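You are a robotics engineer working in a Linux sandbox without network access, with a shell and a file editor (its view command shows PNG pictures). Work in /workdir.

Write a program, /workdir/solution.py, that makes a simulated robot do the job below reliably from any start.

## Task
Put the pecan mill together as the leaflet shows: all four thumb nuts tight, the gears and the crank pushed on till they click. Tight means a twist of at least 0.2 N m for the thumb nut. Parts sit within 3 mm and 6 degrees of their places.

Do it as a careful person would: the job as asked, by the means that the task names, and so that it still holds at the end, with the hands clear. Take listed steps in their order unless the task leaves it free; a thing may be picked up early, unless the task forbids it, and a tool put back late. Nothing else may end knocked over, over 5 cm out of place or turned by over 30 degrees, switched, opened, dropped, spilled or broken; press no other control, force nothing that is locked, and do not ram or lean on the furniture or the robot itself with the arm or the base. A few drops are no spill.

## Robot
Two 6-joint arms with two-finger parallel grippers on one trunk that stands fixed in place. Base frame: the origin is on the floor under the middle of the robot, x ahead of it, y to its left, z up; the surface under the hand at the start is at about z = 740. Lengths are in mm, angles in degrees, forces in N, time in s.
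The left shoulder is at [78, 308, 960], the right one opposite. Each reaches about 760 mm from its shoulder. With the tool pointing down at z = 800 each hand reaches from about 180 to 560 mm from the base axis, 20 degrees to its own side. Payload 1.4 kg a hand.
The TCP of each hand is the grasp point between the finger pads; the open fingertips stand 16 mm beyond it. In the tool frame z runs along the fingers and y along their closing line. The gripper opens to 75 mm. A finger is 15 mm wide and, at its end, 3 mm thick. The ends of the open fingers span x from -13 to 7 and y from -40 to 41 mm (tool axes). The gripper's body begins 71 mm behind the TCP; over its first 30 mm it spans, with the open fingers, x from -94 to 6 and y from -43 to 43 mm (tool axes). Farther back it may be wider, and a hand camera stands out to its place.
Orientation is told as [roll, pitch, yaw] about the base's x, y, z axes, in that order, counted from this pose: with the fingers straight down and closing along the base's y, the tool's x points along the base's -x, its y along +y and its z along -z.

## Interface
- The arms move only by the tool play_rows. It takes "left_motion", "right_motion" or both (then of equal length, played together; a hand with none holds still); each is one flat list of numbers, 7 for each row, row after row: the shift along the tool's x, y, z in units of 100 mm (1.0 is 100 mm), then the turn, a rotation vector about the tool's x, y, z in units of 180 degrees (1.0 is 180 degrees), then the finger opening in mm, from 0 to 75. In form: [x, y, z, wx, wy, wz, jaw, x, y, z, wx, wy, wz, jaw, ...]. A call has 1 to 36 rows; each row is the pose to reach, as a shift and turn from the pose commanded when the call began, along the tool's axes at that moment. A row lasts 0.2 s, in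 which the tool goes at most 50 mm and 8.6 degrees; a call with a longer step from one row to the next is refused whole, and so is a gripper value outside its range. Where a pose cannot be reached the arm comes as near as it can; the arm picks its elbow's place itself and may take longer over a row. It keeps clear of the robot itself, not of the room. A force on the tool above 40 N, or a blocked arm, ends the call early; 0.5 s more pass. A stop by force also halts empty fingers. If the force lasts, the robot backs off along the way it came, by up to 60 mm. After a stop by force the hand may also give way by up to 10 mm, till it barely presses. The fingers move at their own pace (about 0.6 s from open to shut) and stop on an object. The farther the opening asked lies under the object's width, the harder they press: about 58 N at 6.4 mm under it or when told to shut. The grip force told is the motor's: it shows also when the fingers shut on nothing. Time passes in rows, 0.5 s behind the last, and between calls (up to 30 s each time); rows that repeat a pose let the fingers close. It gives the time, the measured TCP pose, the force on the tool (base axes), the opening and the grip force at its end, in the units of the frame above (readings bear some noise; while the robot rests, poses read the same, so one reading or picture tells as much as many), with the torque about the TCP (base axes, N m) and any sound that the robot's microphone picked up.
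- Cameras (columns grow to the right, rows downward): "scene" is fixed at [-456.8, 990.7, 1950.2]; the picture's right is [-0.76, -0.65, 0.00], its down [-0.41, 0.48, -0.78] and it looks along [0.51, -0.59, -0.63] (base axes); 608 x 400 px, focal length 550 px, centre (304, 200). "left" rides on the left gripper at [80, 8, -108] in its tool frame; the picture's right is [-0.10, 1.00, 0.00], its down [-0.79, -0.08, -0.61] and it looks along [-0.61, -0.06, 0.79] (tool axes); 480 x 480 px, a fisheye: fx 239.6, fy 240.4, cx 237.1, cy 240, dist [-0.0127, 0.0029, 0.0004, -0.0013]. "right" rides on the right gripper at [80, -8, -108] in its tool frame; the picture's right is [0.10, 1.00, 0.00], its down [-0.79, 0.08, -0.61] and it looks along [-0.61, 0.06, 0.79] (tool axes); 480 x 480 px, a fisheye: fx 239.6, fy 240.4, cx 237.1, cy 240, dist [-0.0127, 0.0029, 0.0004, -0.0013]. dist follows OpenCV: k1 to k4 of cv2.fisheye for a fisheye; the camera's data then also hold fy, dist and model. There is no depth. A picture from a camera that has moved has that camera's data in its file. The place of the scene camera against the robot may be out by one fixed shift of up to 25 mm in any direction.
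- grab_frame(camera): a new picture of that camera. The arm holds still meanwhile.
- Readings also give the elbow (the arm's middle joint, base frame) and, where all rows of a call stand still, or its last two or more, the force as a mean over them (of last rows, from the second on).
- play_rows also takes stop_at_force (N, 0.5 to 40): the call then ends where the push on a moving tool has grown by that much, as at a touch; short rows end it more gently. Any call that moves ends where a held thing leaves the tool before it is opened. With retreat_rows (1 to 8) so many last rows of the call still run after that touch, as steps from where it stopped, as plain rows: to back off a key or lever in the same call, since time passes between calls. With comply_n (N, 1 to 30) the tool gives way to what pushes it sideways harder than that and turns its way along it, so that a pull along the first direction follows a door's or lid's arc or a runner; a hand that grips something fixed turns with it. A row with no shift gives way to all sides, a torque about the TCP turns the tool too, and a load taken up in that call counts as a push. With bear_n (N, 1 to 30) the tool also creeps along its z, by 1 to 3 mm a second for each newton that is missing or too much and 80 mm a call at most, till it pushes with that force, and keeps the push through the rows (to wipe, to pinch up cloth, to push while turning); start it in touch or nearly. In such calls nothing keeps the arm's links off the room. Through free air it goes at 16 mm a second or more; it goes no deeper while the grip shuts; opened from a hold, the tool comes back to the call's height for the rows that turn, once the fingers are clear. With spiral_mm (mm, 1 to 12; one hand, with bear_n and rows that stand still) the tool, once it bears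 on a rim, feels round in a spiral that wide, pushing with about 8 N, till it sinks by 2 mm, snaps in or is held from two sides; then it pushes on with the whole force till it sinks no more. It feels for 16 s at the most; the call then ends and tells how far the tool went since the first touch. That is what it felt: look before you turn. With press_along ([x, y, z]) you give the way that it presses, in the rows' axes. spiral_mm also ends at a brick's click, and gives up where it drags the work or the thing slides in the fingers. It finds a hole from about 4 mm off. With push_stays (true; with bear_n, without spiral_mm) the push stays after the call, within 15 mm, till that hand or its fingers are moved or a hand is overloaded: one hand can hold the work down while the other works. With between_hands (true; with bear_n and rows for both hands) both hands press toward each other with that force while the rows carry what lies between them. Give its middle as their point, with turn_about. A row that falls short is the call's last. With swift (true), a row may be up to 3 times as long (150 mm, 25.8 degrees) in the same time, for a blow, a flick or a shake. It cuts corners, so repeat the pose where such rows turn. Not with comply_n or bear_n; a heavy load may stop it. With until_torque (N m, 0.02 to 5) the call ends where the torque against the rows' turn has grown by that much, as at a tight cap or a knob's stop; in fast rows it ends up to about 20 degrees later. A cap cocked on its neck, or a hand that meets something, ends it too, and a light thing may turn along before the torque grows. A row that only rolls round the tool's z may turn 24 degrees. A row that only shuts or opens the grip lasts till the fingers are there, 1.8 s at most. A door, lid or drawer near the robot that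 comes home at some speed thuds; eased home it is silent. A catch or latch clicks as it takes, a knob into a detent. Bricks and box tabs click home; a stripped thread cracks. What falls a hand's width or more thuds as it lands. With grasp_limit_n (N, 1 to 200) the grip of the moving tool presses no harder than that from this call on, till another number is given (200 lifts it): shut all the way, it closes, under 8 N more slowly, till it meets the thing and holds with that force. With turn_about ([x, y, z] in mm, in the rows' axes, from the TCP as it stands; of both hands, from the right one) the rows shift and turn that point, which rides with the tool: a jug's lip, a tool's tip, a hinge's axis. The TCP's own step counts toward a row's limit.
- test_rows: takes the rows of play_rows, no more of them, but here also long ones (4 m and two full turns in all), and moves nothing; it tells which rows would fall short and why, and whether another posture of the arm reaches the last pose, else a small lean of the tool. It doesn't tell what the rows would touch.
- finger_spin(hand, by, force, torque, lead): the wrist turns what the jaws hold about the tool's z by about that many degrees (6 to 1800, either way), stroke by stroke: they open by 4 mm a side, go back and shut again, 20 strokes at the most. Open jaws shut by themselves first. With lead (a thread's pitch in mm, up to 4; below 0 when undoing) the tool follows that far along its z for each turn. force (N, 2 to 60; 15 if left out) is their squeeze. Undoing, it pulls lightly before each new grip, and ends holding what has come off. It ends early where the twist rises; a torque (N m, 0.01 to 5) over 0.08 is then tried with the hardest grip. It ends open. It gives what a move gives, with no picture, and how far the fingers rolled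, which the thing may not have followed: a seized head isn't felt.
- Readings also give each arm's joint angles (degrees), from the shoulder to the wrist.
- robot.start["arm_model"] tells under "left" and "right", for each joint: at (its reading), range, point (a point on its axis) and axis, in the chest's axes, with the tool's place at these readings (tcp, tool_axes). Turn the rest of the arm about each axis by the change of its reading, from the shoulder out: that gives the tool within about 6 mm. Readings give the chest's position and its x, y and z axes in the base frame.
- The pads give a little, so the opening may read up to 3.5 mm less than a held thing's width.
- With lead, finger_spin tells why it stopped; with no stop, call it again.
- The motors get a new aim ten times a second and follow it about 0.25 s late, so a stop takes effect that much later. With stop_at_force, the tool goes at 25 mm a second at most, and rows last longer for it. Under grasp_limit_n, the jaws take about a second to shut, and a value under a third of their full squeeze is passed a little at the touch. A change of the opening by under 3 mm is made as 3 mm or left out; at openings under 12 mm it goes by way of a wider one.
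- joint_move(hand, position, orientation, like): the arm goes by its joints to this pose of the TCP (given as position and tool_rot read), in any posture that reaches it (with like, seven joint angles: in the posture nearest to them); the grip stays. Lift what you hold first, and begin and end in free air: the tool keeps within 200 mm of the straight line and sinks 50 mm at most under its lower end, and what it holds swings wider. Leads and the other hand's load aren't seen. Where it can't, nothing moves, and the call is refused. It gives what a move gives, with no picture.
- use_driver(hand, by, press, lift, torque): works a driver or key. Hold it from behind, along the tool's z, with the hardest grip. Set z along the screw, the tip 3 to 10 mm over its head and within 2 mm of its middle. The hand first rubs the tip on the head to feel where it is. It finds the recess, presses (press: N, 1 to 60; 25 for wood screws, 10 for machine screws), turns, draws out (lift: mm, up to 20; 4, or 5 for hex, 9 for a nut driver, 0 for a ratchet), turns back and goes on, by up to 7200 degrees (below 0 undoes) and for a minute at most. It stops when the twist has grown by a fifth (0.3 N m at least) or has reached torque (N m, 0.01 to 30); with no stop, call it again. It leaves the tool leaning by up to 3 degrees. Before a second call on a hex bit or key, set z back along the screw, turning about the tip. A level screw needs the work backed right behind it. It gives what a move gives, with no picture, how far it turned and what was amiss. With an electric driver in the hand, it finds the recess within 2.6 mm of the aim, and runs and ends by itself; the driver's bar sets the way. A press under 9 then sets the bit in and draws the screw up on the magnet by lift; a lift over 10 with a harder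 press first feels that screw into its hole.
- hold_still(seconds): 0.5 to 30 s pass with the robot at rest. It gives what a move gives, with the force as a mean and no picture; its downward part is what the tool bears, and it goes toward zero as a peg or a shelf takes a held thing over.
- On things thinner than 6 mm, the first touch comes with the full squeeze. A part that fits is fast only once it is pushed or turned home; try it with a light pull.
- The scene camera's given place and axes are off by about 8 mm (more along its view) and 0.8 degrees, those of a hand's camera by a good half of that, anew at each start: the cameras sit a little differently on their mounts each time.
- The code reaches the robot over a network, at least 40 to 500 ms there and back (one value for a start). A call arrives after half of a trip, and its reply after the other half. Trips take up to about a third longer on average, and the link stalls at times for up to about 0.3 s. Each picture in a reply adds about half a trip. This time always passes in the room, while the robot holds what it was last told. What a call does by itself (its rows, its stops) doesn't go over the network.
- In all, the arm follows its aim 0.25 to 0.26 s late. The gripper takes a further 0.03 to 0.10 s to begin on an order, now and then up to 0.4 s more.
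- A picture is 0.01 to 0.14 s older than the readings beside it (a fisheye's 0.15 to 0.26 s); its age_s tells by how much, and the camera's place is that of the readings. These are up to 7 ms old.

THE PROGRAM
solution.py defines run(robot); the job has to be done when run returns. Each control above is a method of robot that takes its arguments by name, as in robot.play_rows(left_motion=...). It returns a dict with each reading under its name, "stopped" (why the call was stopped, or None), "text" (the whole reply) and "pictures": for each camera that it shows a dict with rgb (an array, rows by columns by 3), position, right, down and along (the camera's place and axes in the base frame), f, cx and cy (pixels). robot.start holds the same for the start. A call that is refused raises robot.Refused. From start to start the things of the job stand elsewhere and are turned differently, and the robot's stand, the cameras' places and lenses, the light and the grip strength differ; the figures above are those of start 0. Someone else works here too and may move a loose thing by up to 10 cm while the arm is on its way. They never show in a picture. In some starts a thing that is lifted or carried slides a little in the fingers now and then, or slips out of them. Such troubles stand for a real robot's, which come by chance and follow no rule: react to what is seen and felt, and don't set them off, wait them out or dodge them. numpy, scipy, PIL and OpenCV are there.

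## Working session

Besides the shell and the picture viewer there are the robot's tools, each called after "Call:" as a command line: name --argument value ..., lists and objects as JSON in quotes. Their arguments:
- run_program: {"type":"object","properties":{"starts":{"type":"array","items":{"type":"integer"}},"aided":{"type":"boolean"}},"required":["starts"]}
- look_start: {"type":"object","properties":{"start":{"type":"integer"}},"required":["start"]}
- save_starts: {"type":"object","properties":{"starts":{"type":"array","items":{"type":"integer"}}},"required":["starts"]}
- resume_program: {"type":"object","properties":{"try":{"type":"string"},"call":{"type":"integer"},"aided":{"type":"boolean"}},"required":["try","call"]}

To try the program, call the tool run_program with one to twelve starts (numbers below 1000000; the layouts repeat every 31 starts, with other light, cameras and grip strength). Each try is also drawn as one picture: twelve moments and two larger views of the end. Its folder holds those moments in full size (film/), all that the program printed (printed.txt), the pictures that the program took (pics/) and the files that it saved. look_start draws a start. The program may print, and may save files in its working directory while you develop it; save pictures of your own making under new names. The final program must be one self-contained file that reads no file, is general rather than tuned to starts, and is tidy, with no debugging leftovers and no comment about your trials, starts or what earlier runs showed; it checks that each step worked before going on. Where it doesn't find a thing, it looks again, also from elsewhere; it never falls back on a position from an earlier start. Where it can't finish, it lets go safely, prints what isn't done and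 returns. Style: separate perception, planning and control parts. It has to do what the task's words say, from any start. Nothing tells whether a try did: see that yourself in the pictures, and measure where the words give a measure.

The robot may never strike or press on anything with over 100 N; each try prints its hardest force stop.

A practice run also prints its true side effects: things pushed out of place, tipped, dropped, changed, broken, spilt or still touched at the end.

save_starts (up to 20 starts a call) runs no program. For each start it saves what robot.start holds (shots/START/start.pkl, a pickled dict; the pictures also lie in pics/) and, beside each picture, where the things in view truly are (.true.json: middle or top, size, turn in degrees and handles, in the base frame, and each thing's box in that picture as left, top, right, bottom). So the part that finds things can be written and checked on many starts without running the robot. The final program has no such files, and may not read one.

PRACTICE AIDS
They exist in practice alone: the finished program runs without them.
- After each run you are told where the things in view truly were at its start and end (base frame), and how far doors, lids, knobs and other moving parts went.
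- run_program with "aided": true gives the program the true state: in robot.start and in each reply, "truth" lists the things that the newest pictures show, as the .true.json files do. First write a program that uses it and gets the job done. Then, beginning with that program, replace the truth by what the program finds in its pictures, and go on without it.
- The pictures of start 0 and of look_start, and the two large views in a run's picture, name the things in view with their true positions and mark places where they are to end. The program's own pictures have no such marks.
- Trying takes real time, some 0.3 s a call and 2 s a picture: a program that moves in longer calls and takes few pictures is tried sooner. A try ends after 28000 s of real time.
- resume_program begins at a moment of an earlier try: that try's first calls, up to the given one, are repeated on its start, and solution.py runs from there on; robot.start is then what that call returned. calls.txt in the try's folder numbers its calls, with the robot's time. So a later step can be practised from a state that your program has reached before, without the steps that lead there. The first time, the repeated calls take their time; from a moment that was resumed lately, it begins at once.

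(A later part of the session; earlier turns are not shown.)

```bash
cd /workdir; cat src/66_fitting.py src/70_job.py
```

```text
# ---------------------------------------------------------------- control: work on the mill

DRAG_FORCE, DRAG_RADIUS = 9.0, 0.075  # the frame's friction on the bench (N), and how far from its middle that acts (m)


def grasp_mill(shop, hand, tool, jaw):
    """Shuts a hand on the mill at a pose in its axes. Gives the mill's place as that hand sees it."""
    shop.go(hand, shop.bench.mill @ tool @ shift(z=-50), jaw)
    planned = shop.bench.mill
    mill = shop.look_at_mill(hand, hand.look())
    if gap(planned, mill)[0] > 15:
        raise Trouble("the mill stands a little elsewhere")
    hand.glide(mill @ tool, pace=3)
    hand.grip(0)
    if hand.width < EMPTY:
        raise Trouble("the fingers have missed the mill")
    return mill


def release_mill(hand, jaw):
    hand.relax()
    hand.grip(jaw)
    hand.withdraw()


def drag(shop, way):
    """Slides the frame along a way, or along as much of it as one grip allows. False if no grip allows any."""
    bench = shop.bench
    arm, grip, count = plan_drag(shop.arms, bench, way, bench.clutter)
    if not arm:
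        arm, grip, count = plan_drag(shop.arms, bench, way, [])
    if not arm:
        return False
    log("drag", arm.side, grip.width, count, len(way), "to", way[count - 1][:2, 3].round(), round(yaw_of(way[count - 1])))  #D
    hand = shop.call(arm)
    held = inv(upright(grasp_mill(shop, hand, grip.tool, grip.width + 18))) @ hand.tool
    places = [blend(a, b, share) for a, b in zip(way, way[1:count]) for share in (0.5, 1)]
    extra = np.zeros(3)
    try:
        for here, there in zip([way[0]] + places, places + places[-1:]):
            if here is not there:
                step, angle = (there - here)[:3, 3] / 1000, np.radians(wrap(yaw_of(there) - yaw_of(here)))
                rate = np.hypot(np.linalg.norm(step), DRAG_RADIUS * angle) + 1e-6
                force = DRAG_FORCE * step / rate
                torque = DRAG_FORCE * DRAG_RADIUS ** 2 * angle / rate + np.cross(-there[:3, :3] @ held[:3, 3] / 1000, force)[2]
            pull = force + np.r_[extra[:2], 6.0]
            hand.lean(there @ held, pull, (torque + extra[2]) * Z + np.cross(-0.025 * Z, pull))
            rise = (hand.tool - there @ held)[2, 3]
            miss = np.r_[(there @ held - hand.tool)[:2, 3], wrap(yaw_of(there) - yaw_of(hand.tool @ inv(held)))]
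            extra = np.clip(0.95 * extra + miss * (0.15, 0.15, 0.06), (-12, -12, -1.2), (12, 12, 1.2))
            log("  drag", miss, round(rise, 1), extra, hand.read("force"), hand.width, true_mill_now(shop))  #D
            if np.linalg.norm(miss[:2]) > 60:
                raise Trouble("the mill does not follow the hand")
            if rise > 10:  # it begins to tip
                hand.lean(shift(z=-rise) @ shift(*-0.1 * rise * force) @ hand.tool, np.zeros(3))
                break
    finally:
        bench.mill = upright(hand.tool @ inv(held))
        release_mill(hand, grip.width + 18)
    bench.mill = upright(shop.look_at_mill(hand, hand.look(), 8, 3))
    return True


def stand_mill(shop):
    """Stands the frame where the hands reach all its seats, and clears the room round it."""
    bench, goal = shop.bench, None
    for _ in range(12):
        if holder(shop):
            set_aside(shop, holder(shop), bench.mill, footprint((LANE, bench.mill)))
        shove = plan_shove(shop.arms, bench, goal)
        if not shove:
            raise Trouble("there is no place for the mill within reach")
        goal = shove.way[-1]
        log("shove", goal[:2, 3].round(), round(yaw_of(goal)), len(shove.way), [p.kind.name for p in shove.in_the_way])  #D
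        for part in dict.fromkeys(shove.in_the_way + stranded(shop.arms, bench, goal)):
            if not move_aside(shop, part, goal, shove.kept_free) and part in shove.in_the_way:
                bench.fixed.append(part)
        if any(part in bench.fixed for part in shove.in_the_way):
            goal = None
        elif sum(gap(bench.mill, goal)) < 0.1:
            return
        elif not drag(shop, shove.way):
            bench.shunned.append(goal)
            goal = None
    raise Trouble("the mill does not come to its place")


HOPS = (0, 3, -3, 6, 0, -6)  # mm toward the camera, which tells a held part's distance the least


class Insertion:
    """A held part on its way into a seat."""

    def __init__(self, hand, seat, mill, stop):
        self.hand, self.seat, self.grip = hand, seat, hand.hold.grip.tool
        self.goal, self.out, self.probes = mill @ stop, mill[:3, :3] @ seat.out, 0
        self.across = unit(np.cross(self.out, (self.goal @ self.grip @ hand.arm.mount - self.goal)[:3, 3] + 0.1 * X))

    @property
    def short(self):
        return self.out @ (self.hand.tool @ inv(self.grip) - self.goal)[:3, 3]

    def move_to(self, short):
        self.hand.glide(shift(*short * self.out) @ self.goal @ self.grip, pace=2.5)

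    def probe(self, hop, short):
        """Hops aside and feels round in a spiral, pressing lightly and twisting to and fro. True if the part sinks."""
        step, shares = hop * np.cross(self.across, self.out), np.linspace(0, 1, 27)[1:]
        place = shift(*step + short * self.out) @ self.goal
        if self.probes:
            self.hand.glide(shift(*4 * self.out) @ self.hand.tool, shift(*4 * self.out) @ place @ self.grip, pace=2)
        places = [pose(place[:3, 3] + 4.5 * r * turn(self.out, angle) @ self.across,
                       turn(self.out, self.seat.twist * r * np.sin(np.radians(1.7 * angle))) @ place[:3, :3])
                  for r, angle in zip(np.sqrt(shares) * np.minimum(1, 13 * (1 - shares)), 810 * shares + 110 * self.probes)]
        self.hand.follow(self.hand.arm.joints(np.array(places) @ self.grip), -min(1.7 + 0.4 * self.probes, 3) * self.out)
        self.probes += 1
        log("  probe", hop, round(self.short, 1), self.goal[:3, :3].T @ (self.hand.tool @ inv(self.grip) - shift(*short * self.out) @ self.goal)[:3, 3])  #D
        if self.short < short - 3:
            self.goal = shift(*step) @ self.goal
        return self.short < short - 3

    def feel_in(self):
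        """Lets the part in along its way, feeling round wherever it catches. True if it gets there."""
        for _ in range(30):
            aim = max(self.short - 8, -3)
            self.move_to(aim)
            short = self.short
            log("  in", round(aim, 1), round(short, 1), self.goal[:3, :3].T @ (self.hand.tool @ inv(self.grip) - shift(*short * self.out) @ self.goal)[:3, 3])  #D
            if short > max(aim + 4, 2):
                hops = HOPS if short > self.seat.play or self.seat.kind is NUT else HOPS[:1]
                if not any(self.probe(hop, short) for hop in hops if self.probes < 10):
                    break
            elif aim == -3:
                break
        return self.short < self.seat.play

    def draw_out(self):
        """Draws the part back out with a light pull. False if it sticks."""
        while (short := self.short) < self.seat.lead - 4:
            self.move_to(min(short + 10, self.seat.lead + 3))
            log("  out", round(self.short, 1))  #D
            if self.short < short + 2:
                return False
        return True


def take_aim(shop, hand):
    """Measures the held part and the mill in one picture, and gives the mill's place."""
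    view = hand.look()
    if check_hold(hand, view):
        raise Trouble(f"the {hand.hold.kind.name} has slid in the fingers")
    return shop.look_at_mill(hand, view)


def look_from_aside(shop, hand, mill):
    """Lets the other hand measure a held part against the mill. A hand's own camera tells its distance and lean but roughly."""
    hold, helper, bench = hand.hold, shop.other(hand), shop.bench
    place, fingers = hand.tool @ inv(hold.grip.tool), (hand_shape(round(hand.width)), hand.tool)
    spot = apply(place, hold.kind.shape.centre)
    choices = shop.vantages(helper, spot, (170, 220, 280), bench.things())
    rays = spot - (helper.arm.tool(choices) @ helper.arm.mount)[:, :3, 3]
    merits = abs(unit(rays) @ hand.tool[:3, 1]) - np.linalg.norm(rays, axis=1) / 600
    for joints in choices[np.argsort(-merits)[:30:10]]:
        with suppress(NoWay, Stopped):
            shop.go(helper, joints, SLIM)
            view = helper.look()
            there, mill_match = sight_mill(view, bench, shop.calibration, [(hold.kind.shape, place), fingers])
            tool, match = sight_grip(view, hold.kind, hold.grip.tool, there @ inv(mill) @ hand.tool, fingers[0], bench.things())
            log("  aside", round(merits.max(), 2), round(mill_match, 2), round(match, 2), pose_step(inv(hold.grip.tool) @ tool))  #D
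            if mill_match > 0.45 and match > 0.75:
                hold.grip, hold.taken, hold.doubt = hold.grip._replace(tool=tool), tool, 0.3
                break
    shop.park(helper)


def insert(shop, hand, seat, stop):
    """Brings a held part to its stop, and gives that insertion."""
    hold, mill, mouth = hand.hold, shop.bench.mill, seat.lead * seat.out
    log("insert", seat.kind.name, hand.name, "z", (mill @ stop @ hold.grip.tool)[:3, 2])  #D

    def out_by(step):
        return mill @ shift(*step) @ stop @ hold.grip.tool

    shop.go(shop.call(hand.arm), out_by(seat.hover))
    for again in range(2 if hold.kind.small else 3):
        mill = take_aim(shop, hand)
        if (again or hold.doubt > 1) and not hold.kind.small:
            look_from_aside(shop, hand, mill)
        hand.arrive(out_by(0.7 * mouth + 0.3 * seat.hover), 0.7 * mill[:3, :3] @ (mouth - seat.hover))
        mill = take_aim(shop, hand)
        hand.glide(out_by(0.2 * mouth + 0.8 * seat.hover), out_by(mouth), pace=3)
        log("  mouth", apply(inv(mill) @ hand.tool @ inv(hold.grip.tool), seat.kind.shape.centre), true_seat(shop, seat, shift(*mouth) @ stop))  #D
        insertion = Insertion(hand, seat, mill, stop)
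        with suppress(Stopped):
            if insertion.feel_in():
                return insertion
        if hand.width < EMPTY:
            raise PartAstray(Part(seat.kind, mill @ stop))
        if not insertion.draw_out():
            return insertion
        hand.glide(out_by(seat.hover), pace=3)
    hold.lost = True
    raise Trouble(f"the {seat.kind.name} does not go in")


def look_at_seat(shop, view, seat, wanted, sure=0.6):
    """The mill's place in a picture, and the step from a wanted place to a part that has been put in, if that shows."""
    bench = shop.bench
    mill = shop.look_at_mill(shop.hand(view.arm), view)
    seen, match = sight_part(view, seat.kind, mill @ bench.seated[seat], bench.things(seat), spread(2, 3, 3, 2, 2, 2))
    log("  confirm", seat.kind.name, round(match, 2), pose_step(inv(mill @ wanted) @ seen), true_seat(shop, seat, wanted))  #D
    return mill, pose_step(inv(mill @ wanted) @ seen) if match > sure else None


def confirm(shop, seat, hand=None):
    """Looks whether a part that has been let go sits in its seat: from where a hand is, and else from elsewhere."""
    bench = shop.bench
    stop = bench.seated[seat]

    def sits(view):
        with suppress(MillAstray):
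            offset = look_at_seat(shop, view, seat, stop, 0.8 if seat.kind is NUT else 0.6)[1]
            return offset is not None and (seat is BOX_START or np.all(abs(offset[:3]) < (5, 5, 9)))

    if not (hand and sits(hand.look()) or any(map(sits, shop.gaze_near((bench.mill @ stop)[:3, 3], 5)))):
        del bench.seated[seat]
        raise PartAstray(Part(seat.kind, bench.mill @ stop))


def put_in(shop, seat):
    """Fetches a part, brings it into its seat and lets it go there."""
    if seat in shop.bench.seated:
        return confirm(shop, seat)
    hand, stop = fetch(shop, seat)
    shop.link.heard = ""
    insertion = insert(shop, hand, seat, stop)
    if seat in PRESS_SEATS:
        press_home(shop, insertion)
        stop = shift(*-3 * seat.out) @ stop
    let_go(hand)
    shop.bench.seated[seat], shop.bench.turned[seat] = stop, 0.0
    hand.withdraw()
    confirm(shop, seat, hand)


def slide_box_home(shop):
    """Pushes the catch box all the way in with both fingertips, steering it to the middle."""
    bench = shop.bench
    if BOX_START not in bench.seated:
        put_in(shop, BOX_START)
    costs = seat_costs(shop.arms, BOX_PUSH, bench.mill, bench.obstacles(BOX_START))
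    if costs.min() == np.inf:
        raise OutOfReach("no hand reaches the catch box's front")
    side, k = np.unravel_index(costs.argmin(), costs.shape)
    hand, push = shop.call(shop.arms[side]), BOX_PUSH.kind.grips[k]
    log("push", hand.name, (bench.mill @ push.tool)[:3, 2], round(costs.min(), 1))  #D
    shop.go(hand, bench.mill @ shift(*BOX_PUSH.hover) @ BOX_SEAT.place @ push.tool, push.width + SEAT_SLACK)
    mill, offset = look_at_seat(shop, hand.look(), BOX_START, BOX_SEAT.place)
    if offset is None:
        offset = pose_step(inv(BOX_SEAT.place) @ bench.seated[BOX_START])
    way = [mill @ shift(share * offset[0], y) @ BOX_SEAT.place @ push.tool for share, y in ((1, offset[1]), (0, -6), (0, 2))]
    hand.glide(*way, pace=3)
    hand.lean(way[-1], 3 * mill[:3, 1])
    left = -(inv(mill) @ hand.tool @ inv(push.tool) - BOX_SEAT.place)[1, 3]
    if left > -7:
        bench.seated[BOX_START] = shift(y=-max(left, 0)) @ BOX_SEAT.place
    hand.withdraw(35)
    offset = look_at_seat(shop, hand.look(), BOX_START, BOX_SEAT.place)[1]
    log("  pushed", round(left, 1), offset)  #D
    if not (-7 < left < 2.5 or offset is not None and abs(offset[1]) < 2.5):
        raise Trouble("the catch box does not slide home")
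    bench.seated[BOX_SEAT] = bench.seated.pop(BOX_START)


def press_against(shop, insertion, brace):
    """Pushes a part on, harder and harder, while the other hand holds the mill at a pose in its axes, if one is given."""
    hand, helper, out = insertion.hand, shop.other(insertion.hand), insertion.out
    try:
        if brace is not None:
            grasp_mill(shop, helper, brace, BRACE_JAW)
        steady = helper.tool
        for again in range(2):
            if again:
                insertion.probe(0, insertion.short)
            home = shift(*-3 * out) @ hand.tool
            for force in range(8, 18 if brace is None else 36, 4):
                if brace is not None and force % 8 == 0:
                    helper.lean(steady, 0.45 * (force + 4) * out - 14 * Z)
                hand.lean(home, -force * out)
                log("  press", force, brace is not None, (hand.tool - home)[:3, 3], hand.read("force"), (helper.tool - steady)[:3, 3], shop.link.heard)  #D
                if shop.link.clicked:
                    return
            hand.relax()
            helper.relax()
    finally:
        hand.relax()
        if helper.jaw < OPEN and brace is not None:
            release_mill(helper, BRACE_JAW)


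def press_home(shop, insertion):
    """Pushes a held gear or crank on till it clicks, while the other hand steadies the mill by its hopper."""
    hand, helper = insertion.hand, shop.other(insertion.hand)
    hand.relax()
    aim = hand.arm.tool(hand.straining(hand.joints, -20 * insertion.out))
    choices = plan_braces(helper.arm, shop.bench.mill, hand.arm, hand.tool, aim)
    log("  braces", len(choices), "short", round(insertion.short, 1), shop.link.heard)  #D
    for brace in choices[:9:3] + [None]:
        if not shop.link.clicked:
            with suppress(Stopped, NoWay):
                press_against(shop, insertion, brace)
                break
    shop.park(helper)
    if not shop.link.clicked:
        if insertion.draw_out():
            hand.hold.lost = True
            raise Trouble(f"the {hand.hold.kind.name} does not click")
        print(f"The {hand.hold.kind.name} holds against a pull, but no click has been heard.")


NUT_PITCH, NUT_RISE, TIGHT = 1.1, 7.0, 0.3  # mm a turn; mm from the thread's start to the plate; N m
LIGHT_JAW = 23.5  # holds a nut lightly enough to slip on it when it is snug


class Strokes:
    """Clockwise strokes on a nut, through some of a sweep's poses."""

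    def __init__(self, hand, seat, mill, sweep, turned):
        self.hand, self.axis, self.tools, self.at, self.turned = hand, mill @ seat.place, mill @ sweep.tools, sweep.entry, turned

    @property
    def height(self):
        """How far the nut has yet to come down, by the count of its turns."""
        return max(0.0, NUT_RISE - NUT_PITCH * self.turned)

    def make(self, first, last, jaw, anew=True):
        """Goes back with open fingers, if anew, and then forth. Gives the twist at the end, or None if the fingers have slipped off."""
        way, low = [self.hand.arm.joints(shift(z=self.height - dip) @ self.tools) for dip in (0, 3 * (jaw == LIGHT_JAW))]
        back = [self.at, *np.linspace(self.at, first, abs(self.at - first) + 1, dtype=int)] * anew
        shut, forth = [first] * anew * (1 if jaw else 3), [*range(first + 1, last + 1), last]
        try:
            self.hand.follow([*way[back + shut], *low[forth]], jaw=[SWEEP_JAW] * len(back) + [jaw] * len(shut + forth))
        except Stopped:
            self.at = int(abs(way - self.hand.joints).max(axis=1).argmin())
            return None
        self.at, self.turned = last, self.turned + (jaw < SWEEP_JAW) * (last - first) * SWEEP_STEP / 360
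        return self.hand.twist(self.axis)

    def run_down(self):
        """Turns the nut with a light grip till it is snug."""
        idle = self.make(0, len(self.tools) - 1, SWEEP_JAW) or 0.0
        while self.turned < 8:
            twist = self.make(0, len(self.tools) - 1, LIGHT_JAW)
            log("  stroke", round(self.turned, 1), twist and round(twist - idle, 2), "w", self.hand.width)  #D
            if twist is None or self.hand.width < LIGHT_JAW + 0.5 or twist - idle > 0.12 and self.turned > 5:
                return

    def tighten(self):
        """Turns the nut with the hardest grip, bit by bit, till it resists enough. True if it does."""
        firsts = range(0, len(self.tools) - 2, 2)
        idle = [self.make(first, first + 2, SWEEP_JAW, not first) or 0.0 for first in firsts]
        for _ in range(4):
            rises = []
            for first, free in zip(firsts, idle):
                twist = self.make(first, first + 2, 0, not first)
                log("  hard", first, round(self.turned, 1), twist and round(twist - free, 2), "w", self.hand.width, true_nut(DEV.shop, DEV.seat))  #D
                if twist is None or self.hand.width < 19:
                    return False
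                rises.append(twist - free)
                if rises[-1] > 1.4 * TIGHT or min([0, *rises][-2:]) > TIGHT:
                    return True
        return False


def screw_down(shop, seat):
    """Runs a nut down its stud and tightens it."""
    bench = shop.bench
    if seat not in bench.seated:
        put_in(shop, seat)
    sweep = plan_sweep(shop.arms, seat, bench.mill, bench.obstacles(seat))
    if not sweep.arm:
        raise OutOfReach("no hand can turn the thumb nut")
    hand, entry = shop.call(sweep.arm), sweep.tools[sweep.entry]
    log("screw", hand.name, len(sweep.tools), "tilt", round(np.degrees(np.arccos(-entry[2, 2]))))  #D
    DEV.shop, DEV.seat = shop, seat  #D
    shop.go(hand, bench.mill @ shift(z=SWEEP_HOVER) @ entry, SWEEP_JAW)
    mill = shop.look_at_mill(hand, hand.look())
    hand.arrive(mill @ shift(z=NUT_RISE + 13) @ entry, -8 * Z)
    mill = shop.look_at_mill(hand, hand.look())
    hand.glide(mill @ shift(z=NUT_RISE) @ entry, pace=2.5)
    strokes = Strokes(hand, seat, mill, sweep, bench.turned.get(seat, 0.0))
    try:
        strokes.run_down()
        tight = strokes.turned > 5 and strokes.tighten()
    finally:
        bench.turned[seat] = min(strokes.turned, 5.5)
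        hand.relax()
        hand.grip(SWEEP_JAW)
        hand.glide(*(mill @ sweep.tools[np.linspace(strokes.at, sweep.entry, 6).round().astype(int)]),
                   mill @ shift(z=SWEEP_HOVER) @ entry, pace=8)
    bench.seated[seat] = shift(z=strokes.height) @ seat.place
    confirm(shop, seat, hand)
    if not tight:
        raise Trouble("the thumb nut does not come tight")
# ---------------------------------------------------------------- the job

def recover(shop, trouble, count):
    """Brings the hands and what is known of the bench in order again after a step has gone wrong so many times."""
    spots, bench = [], shop.bench
    if isinstance(trouble, PartAstray):
        bench.loose = [part for part in bench.loose if part is not trouble.part]
        spots.append(trouble.part.place[:3, 3])
    for hand in shop.hands:
        if hand.hold and hand.width < EMPTY:
            spots.append(hand.tool[:3, 3])
            hand.hold = None
        if not hand.hold and abs(hand.goal - PARK).max() > 5:
            if hand.jaw == 0:
                hand.grip(hand.width + 12)
            hand.withdraw(30)
    if isinstance(trouble, MillAstray) or count % 4 == 0:
        bench.mill = shop.locate_mill(list(shop.gaze_near(bench.mill[:3, 3] + 90 * Z, 3))).place
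    hand = holder(shop)
    if hand and (hand.hold.lost or not has_hold(hand, hand.hold.grip.width) or count % 3 == 0):
        put_back(shop, hand)
    elif spots and shop.lacking():
        shop.search(spots)
    if isinstance(trouble, OutOfReach):
        bench.shunned.append(bench.mill)
        stand_mill(shop)


def attempt(shop, step, *arguments):
    """Does a step, and tries again when it goes wrong."""
    trouble = None
    for hand in shop.hands:
        hand.bumps.clear()
    for count in range(10):
        try:
            if trouble and shop.bench:
                recover(shop, trouble, count)
            return step(shop, *arguments)
        except Trouble as new:
            trouble = new
            print(f"Trying again: {trouble}.")
            log("TROUBLE", trouble, trace=True)  #D
    raise trouble


def steps():
    """The job's steps in the leaflet's order, each with what it is called."""
    yield "finding the parts", Shop.survey
    yield "standing the frame within reach", stand_mill
    for seat in LEAFLET:
        yield f"putting the {seat.kind.name} in", put_in, BOX_START if seat is BOX_SEAT else seat
        if seat is BOX_SEAT:
            yield "sliding the catch box home", slide_box_home
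        if seat in NUT_SEATS:
            yield "tightening the thumb nut", screw_down, seat


def clear_away(shop):
    """Lays down what is still held, and takes the hands out of the way."""
    if holder(shop):
        put_back(shop, holder(shop))
    for hand in shop.hands:
        shop.park(hand)


def run(robot):
    shop, left = Shop(robot), list(steps())
    shop, left = dev_begin(robot, shop, left)  #D
    try:
        while left:
            dev_step(shop, left)  #D
            if dev_attempt(shop, left): continue  #D
            attempt(shop, *left[0][1:])
            left.pop(0)
    except Trouble as trouble:
        print(f"Giving up: {trouble}. Not done: {'; '.join(step[0] for step in left)}.")
    try:
        attempt(shop, clear_away)
    except Trouble as trouble:
        print(f"The hands are not clear: {trouble}.")
    if not left:
        print("The mill is put together.")
    dev_end(shop)  #D
```

```bash
cd /workdir; cat src/10_geometry.py src/25_parts.py src/45_kit.py src/48_bench.py
```

```text
# ---------------------------------------------------------------- geometry

X, Y, Z = np.eye(3)


def unit(v):
    v = np.asarray(v, float)
    return v / (np.linalg.norm(v, axis=-1, keepdims=True) + 1e-12)


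def turn(axis, degrees):
    """Rotation matrix about an axis."""
    return Rotation.from_rotvec(unit(axis) * np.radians(degrees)).as_matrix()


def pose(position=(0, 0, 0), rotation=None):
    t = np.eye(4)
    t[:3, 3] = position
    if rotation is not None:
        t[:3, :3] = rotation
    return t


def shift(x=0.0, y=0.0, z=0.0):
    return pose((x, y, z))


def spin(axis, degrees):
    return pose(rotation=turn(axis, degrees))


def inv(t):
    return np.linalg.inv(t)


def apply(t, points):
    return np.asarray(points, float) @ t[:3, :3].T + t[:3, 3]


def step_pose(step):
    """Pose from six numbers: a shift in mm and a rotation vector in degrees."""
    return pose(step[:3], Rotation.from_rotvec(np.radians(step[3:])).as_matrix())


def pose_step(t):
    twisted = (t[..., [2, 0, 1], [1, 2, 0]] - t[..., [1, 2, 0], [2, 0, 1]]) / 2
    angle = np.arctan2(np.linalg.norm(twisted, axis=-1), (np.einsum("...ii", t) - 2) / 2)
    return np.concatenate([t[..., :3, 3], np.degrees(angle)[..., None] * unit(twisted + 1e-9)], axis=-1)


def gap(a, b):
    """Distance and angle between two poses."""
    step = pose_step(inv(a) @ b)
    return np.linalg.norm(step[..., :3], axis=-1), np.linalg.norm(step[..., 3:], axis=-1)


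def blend(a, b, share):
    return a @ step_pose(pose_step(inv(a) @ b) * share)


def skew(v):
    return np.array([[0, -v[2], v[1]], [v[2], 0, -v[0]], [-v[1], v[0], 0]])


def adjoint(t):
    """Carries a small step from the axes of pose t into the axes that t is given in."""
    r = t[:3, :3]
    return np.block([[r, np.radians(1) * skew(t[:3, 3]) @ r], [np.zeros((3, 3)), r]])


def spread(*sigmas):
    return np.diag(np.square(np.array(sigmas, float)))


def flat_pose(x, y, yaw, z=0.0):
    return pose((x, y, z), turn(Z, yaw))


def yaw_of(t):
    return np.degrees(np.arctan2(t[1, 0] - t[0, 1], t[0, 0] + t[1, 1]))


def heading(v):
    return np.degrees(np.arctan2(v[1], v[0]))


def wrap(degrees, period=360.0):
    return (degrees + period / 2) % period - period / 2
# ---------------------------------------------------------------- the kit and the hand
# The mill's axes: origin on the bench under the rollers' gap, x along the mill, -y to its front, z up.

TABLE = 740.0
FLOOR, SILL, TOP, STUD_TOP = 5.5, 89.3, 149.4, 169.2
SLOT_Y, AXLE_X, AXLE_Z, PLATE = 44.0, 20.0, 114.2, 4.0
STUDS = [(x, y) for y in (44.0, -44.0) for x in (-74.0, 74.0)]
LEVEL = spin(X, 90)  # lays a z axis level, pointing to the front
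SIGNS = (1, -1)


def frame_pieces():
    pieces = [box((-100, 100), (-76, 64), (2, FLOOR)), box((-40, 40), (-53, -35), (54.5, SILL)),
              box((-40, 40), (35, 53), (FLOOR, SILL))]
    for i in SIGNS:
        pieces.append(box((i * 44, i * 50), (-35, 35), (FLOOR, TOP)))
        for j in SIGNS:
            pieces += [box((i * 40, i * 88), (j * 35, j * 53), (FLOOR, TOP)),
                       box((i * 34.7, i * 40), (j * 49.5, j * 53), (SILL, TOP)),
                       box((i * 34.7, i * 40), (j * 35, j * 38.5), (SILL, TOP))]
    return pieces + [barrel(2.7, (TOP, STUD_TOP), stud) for stud in STUDS]


def bearing_pieces(paint, height, notched_on_top):
    notched, plain, sense = (height, 0, -1) if notched_on_top else (0, height, 1)
    arcs = [circle(5.6, 0, 6, (x, notched), (0, 180 * sense))[:, :2] for x in (AXLE_X, -AXLE_X)]
    face = np.vstack([(-39, plain), (39, plain), (39, notched), *arcs, (-39, notched), (-39, plain)])
    edges = [line(np.insert(face, 1, y, axis=1)) for y in (-5, 5)]
    edges += [line([(x, -5, z), (x, 5, z)]) for x, z in face[:-1] if abs(z - notched) < 0.1 or z == plain]
    return [Piece(box((-39, 39), (-5, 5), (0, height)).corners, paint=paint)] + edges


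def box_pieces():
    walls = [box((-35.5, 35.5), ys, (2, 44)) for ys in ((-41, -37.8), (54.8, 58))]
    walls += [box((i * 32.3, i * 35.5), (-37.8, 54.8), (2, 44)) for i in SIGNS]
    knob = [barrel(3.2, (41, 50), (0, 22)).moved(LEVEL), barrel(8, (50, 58.3), (0, 22)).moved(LEVEL)]
    return painted("wooden", box((-35.5, 35.5), (-41, 58), (0, 2)), *walls) + painted("brass", *knob)


def roller_pieces(paint, crank_end):
    shaft = [barrel(4.8, (-53, -32.4), rims=(True, False)), barrel(4.8, (32.4, 55), rims=(False, False)),
             barrel(3.9, (55, 73), rims=(False, not crank_end))] + [barrel(2.9, (73, 90), rims=(False, True))] * crank_end
    return [piece.moved(LEVEL) for piece in painted(paint, barrel(18, (-32.4, 32.4))) + painted("grey", *shaft)]


def cradle_pieces():
    """What the rollers lie on, in the axes of either roller."""
    return [box((-20, 20), (i * 38, i * 49), (-29, -3)) for i in SIGNS]


def sheet(xs, ys, zs):
    """A thin slab, of which only the upper edges show."""
    slab = box(xs, ys, zs)
    return Piece(slab.corners, slab.edges[4:8])


def hopper_pieces():
    def strip(half, z):
        return np.array([(-half, -half, z), (half, -half, z), (half - 3.2, 3.2 - half, z), (3.2 - half, 3.2 - half, z)])

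    walls = [prism(strip(29, PLATE), strip(39.1, 59.5)).moved(spin(Z, 90 * k)) for k in range(4)]
    holes = [line(circle(3.6, PLATE, 12, stud)) for stud in STUDS] + [line(circle(19.7, PLATE))]
    return painted("grey", sheet((-88, 88), (-53, 53), (0, PLATE)), *walls) + holes


def guard_pieces():
    bars = [sheet((-25, 25), (y - 2, y + 2), (0, 4)).moved(spin(Z, a)) for y in (-23, 0, 23) for a in (0, 90)]
    return painted("white", barrel(6.8, (27.5, 44.5)), barrel(2.9, (4, 27.5)), *bars)


def lid_pieces():
    return painted("brown", barrel(12, (25, 36)), barrel(6.4, (13, 25))) + [box((-41, 41), (-41, 41), (8.5, 13))]


def gear_pieces(paint):
    return painted(paint, barrel(18.9, (0, 9)), barrel(10.1, (9, 20))) + [line(circle(4, 20, 12)), line(circle(21.5, 9, 40))]


def nut_pieces():
    return painted("black", barrel(13.1, (5, 17)), Piece(barrel(6, (0, 5)).corners)) + [line(circle(2.8, 17, 12))]


def crank_pieces():
    handle = barrel(6.5, (4.5, 29), (0, -59), 10.2, (True, False)), barrel(10.2, (29, 46), (0, -59), 7.8, (False, True))
    return painted("brown", *handle) + painted("grey", barrel(10.6, (0, 16)), box((-6.3, 6.3), (-64, 0), (0.5, 4.5)))


# A finger's sections, in tool axes: z, its sloping back's x, its straight front's x, its thickness.
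FINGER = [(15.5, -6, 5, 2.6), (8, -12.5, 6.5, 2.8), (0, -19.3, 7, 3.9), (-10, -25.7, 7, 5.4), (-20, -32.1, 7, 8.6),
          (-30, -40.6, 7, 13), (-40, -49.3, 7, 17.2), (-50, -61.1, 7, 21.3), (-60, -80, 7, 23.7)]


@lru_cache(maxsize=64)
def hand_shape(jaw):
    """The fingers at an opening and the gripper's body, as the hand's own camera sees them."""
    pieces = [Piece(box((-94, 7), (-50, 50), (-101, -62)).corners)]
    for side in SIGNS:
        rings = [np.array([(front, side * (jaw / 2 + relief), z), (front, side * (jaw / 2 + thick), z),
                           (back, side * (jaw / 2 + relief + 2), z), (back, side * (jaw / 2 + relief), z)])
                 for z, back, front, thick in FINGER for relief in [max(0, -20 - z) / 20]]
        pieces += [Piece(np.vstack(pair)) for pair in zip(rings, rings[1:])]
        pieces += [line([r[1] for r in rings[:-1]]), line([r[3] for r in rings[:-2]]), line(rings[0][:2])]
    return Shape(pieces, 1.5)


FRAME, CRADLE = Shape(frame_pieces(), 4.0), Shape(cradle_pieces())
CHEST = Shape([Piece(box((60, 155), (y, y + 110), (825, 895)).corners) for y in range(-440, 440, 110)])
# ---------------------------------------------------------------- planning: how parts are held and where they go

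Grip = namedtuple("Grip", "tool width cost")
Rest = namedtuple("Rest", "place period")  # a part's place over a spot of the bench, and the turn that leaves it alike
SPINS = np.array([spin(Z, a) for a in range(0, 360, 15)])
FINGER_PADS = ((-3, 0, 0), (-1, 0, 8))


def carried(poses, balls):
    """The balls at each of the poses."""
    centres = balls[:, :3] @ poses[..., :3, :3].swapaxes(-1, -2) + poses[..., None, :3, 3]
    return np.concatenate([centres, np.broadcast_to(balls[:, 3:], centres.shape[:-1] + (1,))], axis=-1)


def pinches(spot, closing, width, pads=FINGER_PADS, cost=0.0, either_way=False):
    """Grips with the pads on a spot of a part, closing along an axis, the fingers coming from all round it."""
    y = unit(closing)
    x = unit(np.cross(y, Z if abs(y[2]) < 0.9 else X))
    base = pose(spot, np.c_[x, y, np.cross(x, y)])
    return [Grip(base @ spin(Z, flip) @ spin(Y, angle) @ shift(*np.negative(pad)), width, cost + pad[2] / 16)
            for flip in ((0, 180) if either_way else (0,)) for angle in range(0, 360, 10) for pad in pads]


class Kind:
    """A kind of part: its shape, the turns that leave it alike, the ways that it can lie, and the grips that it allows."""

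    def __init__(self, name, pieces, turns, rests, grips, pass_mark, weight, pitch=2.0, lift=0.3, skew_limit=12, margin=0.3):
        self.name, self.shape, self.turns, self.rests = name, Shape(pieces, pitch), np.array(turns), rests
        self.pass_mark, self.weight, self.lift, self.skew_limit = pass_mark, weight, lift, skew_limit
        self.small = self.shape.radius < 30  # too small for a picture to tell its distance and its lean
        skin = Shape(pieces, 7.0).outline(1e4 * unit((1, 2, 3)))[0]
        self.balls = np.c_[skin, np.full(len(skin), 1.5)]
        self.grips = [grip for grip in grips if self._clears(grip, margin)]
        lying = carried(rests[0].place @ np.array([g.tool for g in self.grips]), hand_balls(40))
        self.handy = (lying[..., 2] - lying[..., 3]).min(axis=1) > 1.5  # the grips that the bench top leaves room for

    def _clears(self, grip, margin):
        """True if the open fingers come to a grip without touching the part."""
        ways = (carried(grip.tool @ shift(z=-back), hand_balls(grip.width + 6)) for back in (0, 7, 14, 21, 28, 36))
        return all(np.min(self.shape.depth(balls[:, :3]) - balls[:, 3]) > margin for balls in ways)


@lru_cache(maxsize=None)
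def hand_balls(jaw):
    """Balls (x, y, z, radius; tool axes) that fill the fingers, the gripper's body and its camera."""
    balls = []
    sections = np.array(FINGER[::-1])
    for z in (14, 11, 7, 3, -1, -5, -10, -15, -21, -28, -36, -46, -58):
        back, front, thick = [np.interp(z, sections[:, 0], sections[:, k]) for k in (1, 2, 3)]
        for x in np.linspace(back + thick / 2, front - thick / 2, 5):
            balls += [(x, side * (jaw + thick) / 2, z, thick / 2) for side in SIGNS]
    balls += [(x, y, -82, 17) for x in (-82, -56, -30, -5) for y in (-32, -11, 11, 32)]
    balls += [(-44, 0, z, 38) for z in (-110, -135, -166)] + [(x, 0, -110, 13) for x in (5, 20, 35, 50, 65)]
    return np.array(balls + [(80, y, -108, 22) for y in (-8, 8)])


def bearing_kind(paint, height, notched_on_top):
    grips = [g for x, cost in ((0, 0), (-8, 0.3), (8, 0.3), (-32, 2), (32, 2))
             for g in pinches((x, 0, height - 7), Y, 10, ((-3, 0, 8),), cost)]
    grips += [g for x in (-32, 32) for g in pinches((x, 0, height / 2), Z, height, ((0, 0, 12),), 2, True)]
    rests = [Rest(shift(), 180), Rest(shift(y=height / 2, z=5) @ LEVEL, 360)]
    return Kind(f"{paint} bearing", bearing_pieces(paint, height, notched_on_top), SPINS[::12], rests, grips, 0.76, 0.2,
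                lift=3, skew_limit=48)


def roller_kind(name, paint, crank_end):
    ends = [Grip(pose((dx, 0, 22.3), np.diag([-1, 1, -1])) @ spin(Z, flip), 65, 0) for flip in (0, 180) for dx in (-3, 0, 3)]
    return Kind(name, roller_pieces(paint, crank_end), [spin(Y, a) for a in range(0, 360, 6)],
                [Rest(shift(z=z), 360) for z in (29, 18)], ends + pinches((0, 0, 0), X, 36, ((-3, 0, 2),), 1), 0.63, 3.0, lift=4)


def hopper_kind():
    wall = pinches((0, -35.5, 48), (0, 0.984, 0.179), 3.2, ((-3, 0, 2),), either_way=True)
    grips = wall + [g._replace(tool=spin(Z, 90) @ g.tool) for g in wall]
    return Kind("hopper", hopper_pieces(), SPINS[::12], [Rest(shift(), 180)], grips, 0.7, 3.4, pitch=3)


def box_kind():
    spots = [((i * 33.9, y, 34), X, cost) for i in SIGNS for y, cost in ((-22, 0), (38, 0.5))]
    spots += [((i * 17, y, 35), Y, cost) for i in SIGNS for y, cost in ((-39.4, 0.5), (56.4, 1))]
    grips = [g for spot, closing, cost in spots for g in pinches(spot, closing, 3.2, ((-3, 0, 3),), cost, True)]
    return Kind("catch box", box_pieces(), SPINS[:1], [Rest(shift(), 360)], grips, 0.64, 0.8, pitch=3, margin=2.5)


def pushed_box_kind():
    """The catch box with, for grips, the poses in which open fingers touch its front on both sides of the knob, or shut ones the knob."""
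    both = [(g, -41, 47) for a in (-25, 0, 25) for g in pinches((0, 0, 18), turn(Y, a) @ X, 36, ((0, 0, 15),), abs(a) / 80, True)]
    shut = [(g, -58.3, 31) for a in range(0, 180, 30) for g in pinches((0, 0, 19), turn(Y, a) @ X, -4, ((0, 0, 15),), 1.2, True)]
    shut += [(g._replace(tool=spin(X, a) @ g.tool), -58.3, 31) for a in (20, 30)
             for g in pinches((0, 0, 19), Y, -4, ((0, 0, 15),), 1.2, True) if g.tool[2, 2] < -0.7]
    pushes = []
    for grip, front, height in both + shut:
        if grip.tool[1, 2] > 0.3 and grip.tool[2, 2] < 0:
            balls = carried(grip.tool, hand_balls(grip.width + 6))
            reach = (balls[:, 1] + balls[:, 3])[balls[:, 2] < height].max()
            pushes.append(Grip(shift(y=front - 0.5 - reach) @ grip.tool, grip.width, grip.cost - 15 / 16))
    return Kind("catch box", box_pieces(), SPINS[:1], [Rest(shift(), 360)], pushes, 0.64, 0.0, pitch=3)


def head_on(grip, degrees=31):
    """True for a grip on a hub that can push hard along the hub's axis."""
    return grip.tool[2, 2] < -np.cos(np.radians(degrees)) and np.hypot(*grip.tool[:2, 3]) < 12


def gear_kind(paint, weight):
    grips = [g for g in pinches((0, 0, 16), Y, 20, ((-1, 0, 9), (0, 0, 11), (0, 0, 13))) if head_on(g)]
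    return Kind(f"{paint} gear", gear_pieces(paint), SPINS, [Rest(shift(), 0)], grips, 0.72, weight)


def crank_kind():
    rests = [Rest(shift(y=30, z=12.3) @ spin(X, 2.8) @ spin(Y, 85 * i) @ shift(z=-20), 360) for i in SIGNS] + [Rest(shift(y=30), 360)]
    grips = [g._replace(cost=g.cost + 2 + 2 * g.tool[2, 2]) for a in range(0, 180, 45) for z in (13, 15)
             for g in pinches((0, 0, z), turn(Z, a) @ Y, 21, ((0, 0, 10),), (z - 13) / 4, True) if head_on(g, 95)]
    grips += pinches((0, -31, 2.5), Z, 4, ((0, 0, 10),), 1, True)
    return Kind("crank", crank_pieces(), SPINS[:1], rests, grips, 0.76, 0.8, margin=1.5)


def frame_kind():
    webs = [g for i in SIGNS for y in (-20, -10, 0, 10, 20) for z in (112, 124, 137)
            for g in pinches((47 * i, y, z), X, 6, ((-3, 0, 0),), (abs(y) + z - 112) / 40, True)]
    walls = [g for x, y in STUDS for z in (115, 135) for g in pinches((x, y, z), Y, 18, ((-3, 0, 0),), 1.5, True)]
    return Kind("mill frame", frame_pieces(), SPINS[:1], [Rest(shift(), 360)], webs + walls, 0.5, 25.0, pitch=4)


def knobbed_kind(name, pieces, height, width):
    grips = [g for a in (0, 30, 60) for g in pinches((0, 0, height), turn(Z, a) @ Y, width)]
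    return Kind(name, pieces, SPINS[::6], [Rest(shift(), 90)], grips, 0.76, 0.3)


MILL, BOX, HOPPER, CRANK = frame_kind(), box_kind(), hopper_kind(), crank_kind()
WHITE, BLUE = bearing_kind("white", 25, True), bearing_kind("blue", 34.5, False)
BLACK_ROLLER, SILVER_ROLLER = roller_kind("black roller", "black", False), roller_kind("silver roller", "silver", True)
ROLLERS = BLACK_ROLLER, SILVER_ROLLER
BLACK_GEAR, BRASS_GEAR = gear_kind("black", 0.3), gear_kind("brass", 1.0)
GUARD, LID = knobbed_kind("finger guard", guard_pieces(), 37, 13.6), knobbed_kind("hopper lid", lid_pieces(), 31, 24)
NUT = Kind("thumb nut", nut_pieces(), SPINS, [Rest(shift(), 0)], pinches((0, 0, 11), Y, 26, ((0, 0, 7), (0, 0, 10))), 0.97, 0.1)
KIT = {BLUE: 2, BRASS_GEAR: 1, BLACK_GEAR: 1, HOPPER: 1, LID: 1, BLACK_ROLLER: 1, SILVER_ROLLER: 1, CRANK: 1, GUARD: 1, NUT: 4,
       BOX: 1, WHITE: 2}  # those that are easiest to tell come first
PLAY = {BOX: 8.0, WHITE: 7.0, BLUE: 7.0, HOPPER: 6.0, NUT: 4.5, BLACK_GEAR: 9.0, BRASS_GEAR: 9.0, CRANK: 9.0}  # mm short, yet in


class Seat:
    """A part's place in the mill's axes, the way that it comes from (up to where it is free), how far short of its
    place it stops before it is screwed or pressed home, the grips that serve, and by how much it must come from above."""

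    def __init__(self, kind, place, lead, short=0.0, serves=lambda grip: True, rise=0.0):
        self.kind, self.place, self.out, self.lead = kind, place, unit(lead), np.linalg.norm(lead) - short
        self.hover = (self.lead + 12) * self.out + rise * Z  # where the hand takes aim
        self.serves, self.serving = serves, np.array([serves(grip) for grip in kind.grips])
        self.play = PLAY.get(kind, 3.5)
        self.twist = 9.0 if kind in (BLACK_GEAR, BRASS_GEAR) else 1.5  # degrees, to and fro, where it catches
        self.stops = shift(*short * self.out) @ place @ (SPINS if kind is CRANK else kind.turns)


BOX_START = Seat(BOX, shift(0, -66, 7.5), -52 * Y, rise=16)
BOX_SEAT = Seat(BOX, shift(0, -22.3, 8), -47 * Y)
BOX_PUSH = Seat(pushed_box_kind(), BOX_SEAT.place, -52 * Y)
WHITE_SEATS = [Seat(WHITE, shift(0, y, SILL), 68 * Z) for y in (SLOT_Y, -SLOT_Y)]
ROLLER_SEATS = [Seat(kind, shift(x, 0, AXLE_Z), 45 * Z) for kind, x in zip(ROLLERS, (-AXLE_X, AXLE_X))]
BLUE_SEATS = [Seat(BLUE, shift(0, y, AXLE_Z), 43 * Z) for y in (SLOT_Y, -SLOT_Y)]
HOPPER_SEAT = Seat(HOPPER, shift(z=TOP), 28 * Z)
NUT_SEATS = [Seat(NUT, shift(x, y, TOP + PLATE + 1), 24 * Z, 7) for x, y in STUDS]
PRESS_SEATS = [Seat(BLACK_GEAR, shift(-AXLE_X, -55, AXLE_Z) @ LEVEL, -26 * Y, 3),
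               Seat(BRASS_GEAR, shift(AXLE_X, -55, AXLE_Z) @ LEVEL, -43 * Y, 3),
               Seat(CRANK, shift(AXLE_X, -75, AXLE_Z) @ LEVEL, -24 * Y, 3, lambda grip: head_on(grip, 75))]
GUARD_SEAT = Seat(GUARD, shift(z=157), 61 * Z)
LID_SEAT = Seat(LID, shift(z=202), 20 * Z)
LEAFLET = [BOX_SEAT, *WHITE_SEATS, *ROLLER_SEATS, *BLUE_SEATS, HOPPER_SEAT, *NUT_SEATS, *PRESS_SEATS, GUARD_SEAT, LID_SEAT]
# ---------------------------------------------------------------- planning: what is known of the bench

CELLS = bench_grid(CELL)[:, :, 0, :2]


def cell_of(points):
    index = np.round((points[..., :2] - CELLS[0, 0]) / CELL).astype(int)
    return tuple(np.clip(index[..., k], 0, CELLS.shape[k] - 1) for k in (0, 1))


def footprint(*things):
    """The cells within the convex outline of shapes at their places."""
    rows, columns = cell_of(np.vstack([apply(place, shape.corners) for shape, place in things]))
    return cv2.fillConvexPoly(np.zeros(CELLS.shape[:2], np.uint8), cv2.convexHull(np.int32(np.c_[columns, rows])), 1) > 0


def opened(cells, size):
    return cv2.morphologyEx(np.uint8(cells), cv2.MORPH_OPEN, np.ones((size, size))) > 0


class Clutter:
    """Whatever else stands on the bench, as an obstacle. Wide things are taken to rise away from the robot."""

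    def __init__(self, covered):
        height = np.float32(opened(covered, 9))[::2, ::2]
        for row in range(1, len(height)):
            height[row] *= min(1, row) * np.minimum(height[row - 1] + 4 * CELL, 270)
        levels = np.arange(1, 330, 2 * CELL)
        self.distance = np.float16(2 * CELL * distance_transform_edt(height[..., None] < levels) - CELL)
        self.corners = np.array([[*CELLS[0, 0], TABLE], [*CELLS[-1, -1], TABLE + 270]])

    def depth(self, points):
        rows, columns = cell_of(points)
        levels = np.clip(np.round((points[:, 2] - TABLE) / (2 * CELL)).astype(int), 0, self.distance.shape[2] - 1)
        return self.distance[rows // 2, columns // 2, levels]


def grounded(kind, place):
    """A measured place of a part, raised if it has the part sunk in the bench."""
    return shift(z=max(0.0, TABLE - apply(place, kind.shape.corners)[:, 2].min())) @ place


class Part:
    def __init__(self, kind, place):
        self.kind, self.place = kind, grounded(kind, place)
        self.missed = []  # tool poses at which the fingers have failed to take it
        self.put_back = 0  # how often it has been laid down again for want of a sure hold

    @property
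    def doubt(self):
        return bench_doubt(self.place, 6, self.kind.lift, 4)


class Bench:
    """The mill's place, the places of its seated parts in its axes, the loose parts, and what else takes up room."""

    def __init__(self, mill):
        self.mill, self.seated, self.turned, self.loose, self.cradles = mill, {}, {}, [], []
        self.fixed, self.shunned = [], []  # parts that cannot be moved aside, and places of the mill that have not served
        self.covered, self.top, self.clutter = np.zeros(CELLS.shape[:2], bool), np.zeros(CELLS.shape[:2], bool), []

    def add(self, kind, place):
        self.loose.append(Part(kind, place))
        if kind in ROLLERS and place[2, 3] > TABLE + 23.5:
            self.cradles.append((CRADLE, flat_pose(*place[:2, 3], heading(place[:3, 1]) - 90, place[2, 3])))

    def lacking(self, *held):
        """How many parts of each kind are not accounted for."""
        known = [thing.kind for thing in [*self.loose, *self.seated, *held]]
        return {kind: count - known.count(kind) for kind, count in KIT.items() if count > known.count(kind)}

    def things(self, *without):
        """Shapes with their places, but for some loose parts or seats."""
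        return ([(FRAME, self.mill)] + self.cradles
                + [(seat.kind.shape, self.mill @ place) for seat, place in self.seated.items() if seat not in without]
                + [(part.kind.shape, part.place) for part in self.loose if part not in without])

    def obstacles(self, *without):
        return [(ROBOT, np.eye(4))] + self.things(*without)

    def chart(self, bare):
        """Takes note of the cells that do not look bare. Between and behind the known things there surely is bench."""
        things = self.things()
        self.top |= footprint(*things, *[(shape, shift(150, 100 * i) @ place) for shape, place in things for i in SIGNS])
        self.covered = opened(~bare, 2)
        self.clutter = [(Clutter(self.covered & ~footprint(*things)), np.eye(4))]

    def room(self, without=(), kept_free=False):
        """For each cell the distance to the nearest thing; the bench is taken to end just beyond its sure part."""
        taken = self.covered | kept_free | (distance_transform_edt(~self.top) > 12 / CELL)
        for thing in self.things(*without):
            taken |= footprint(thing)
        return CELL * distance_transform_edt(~taken)
```

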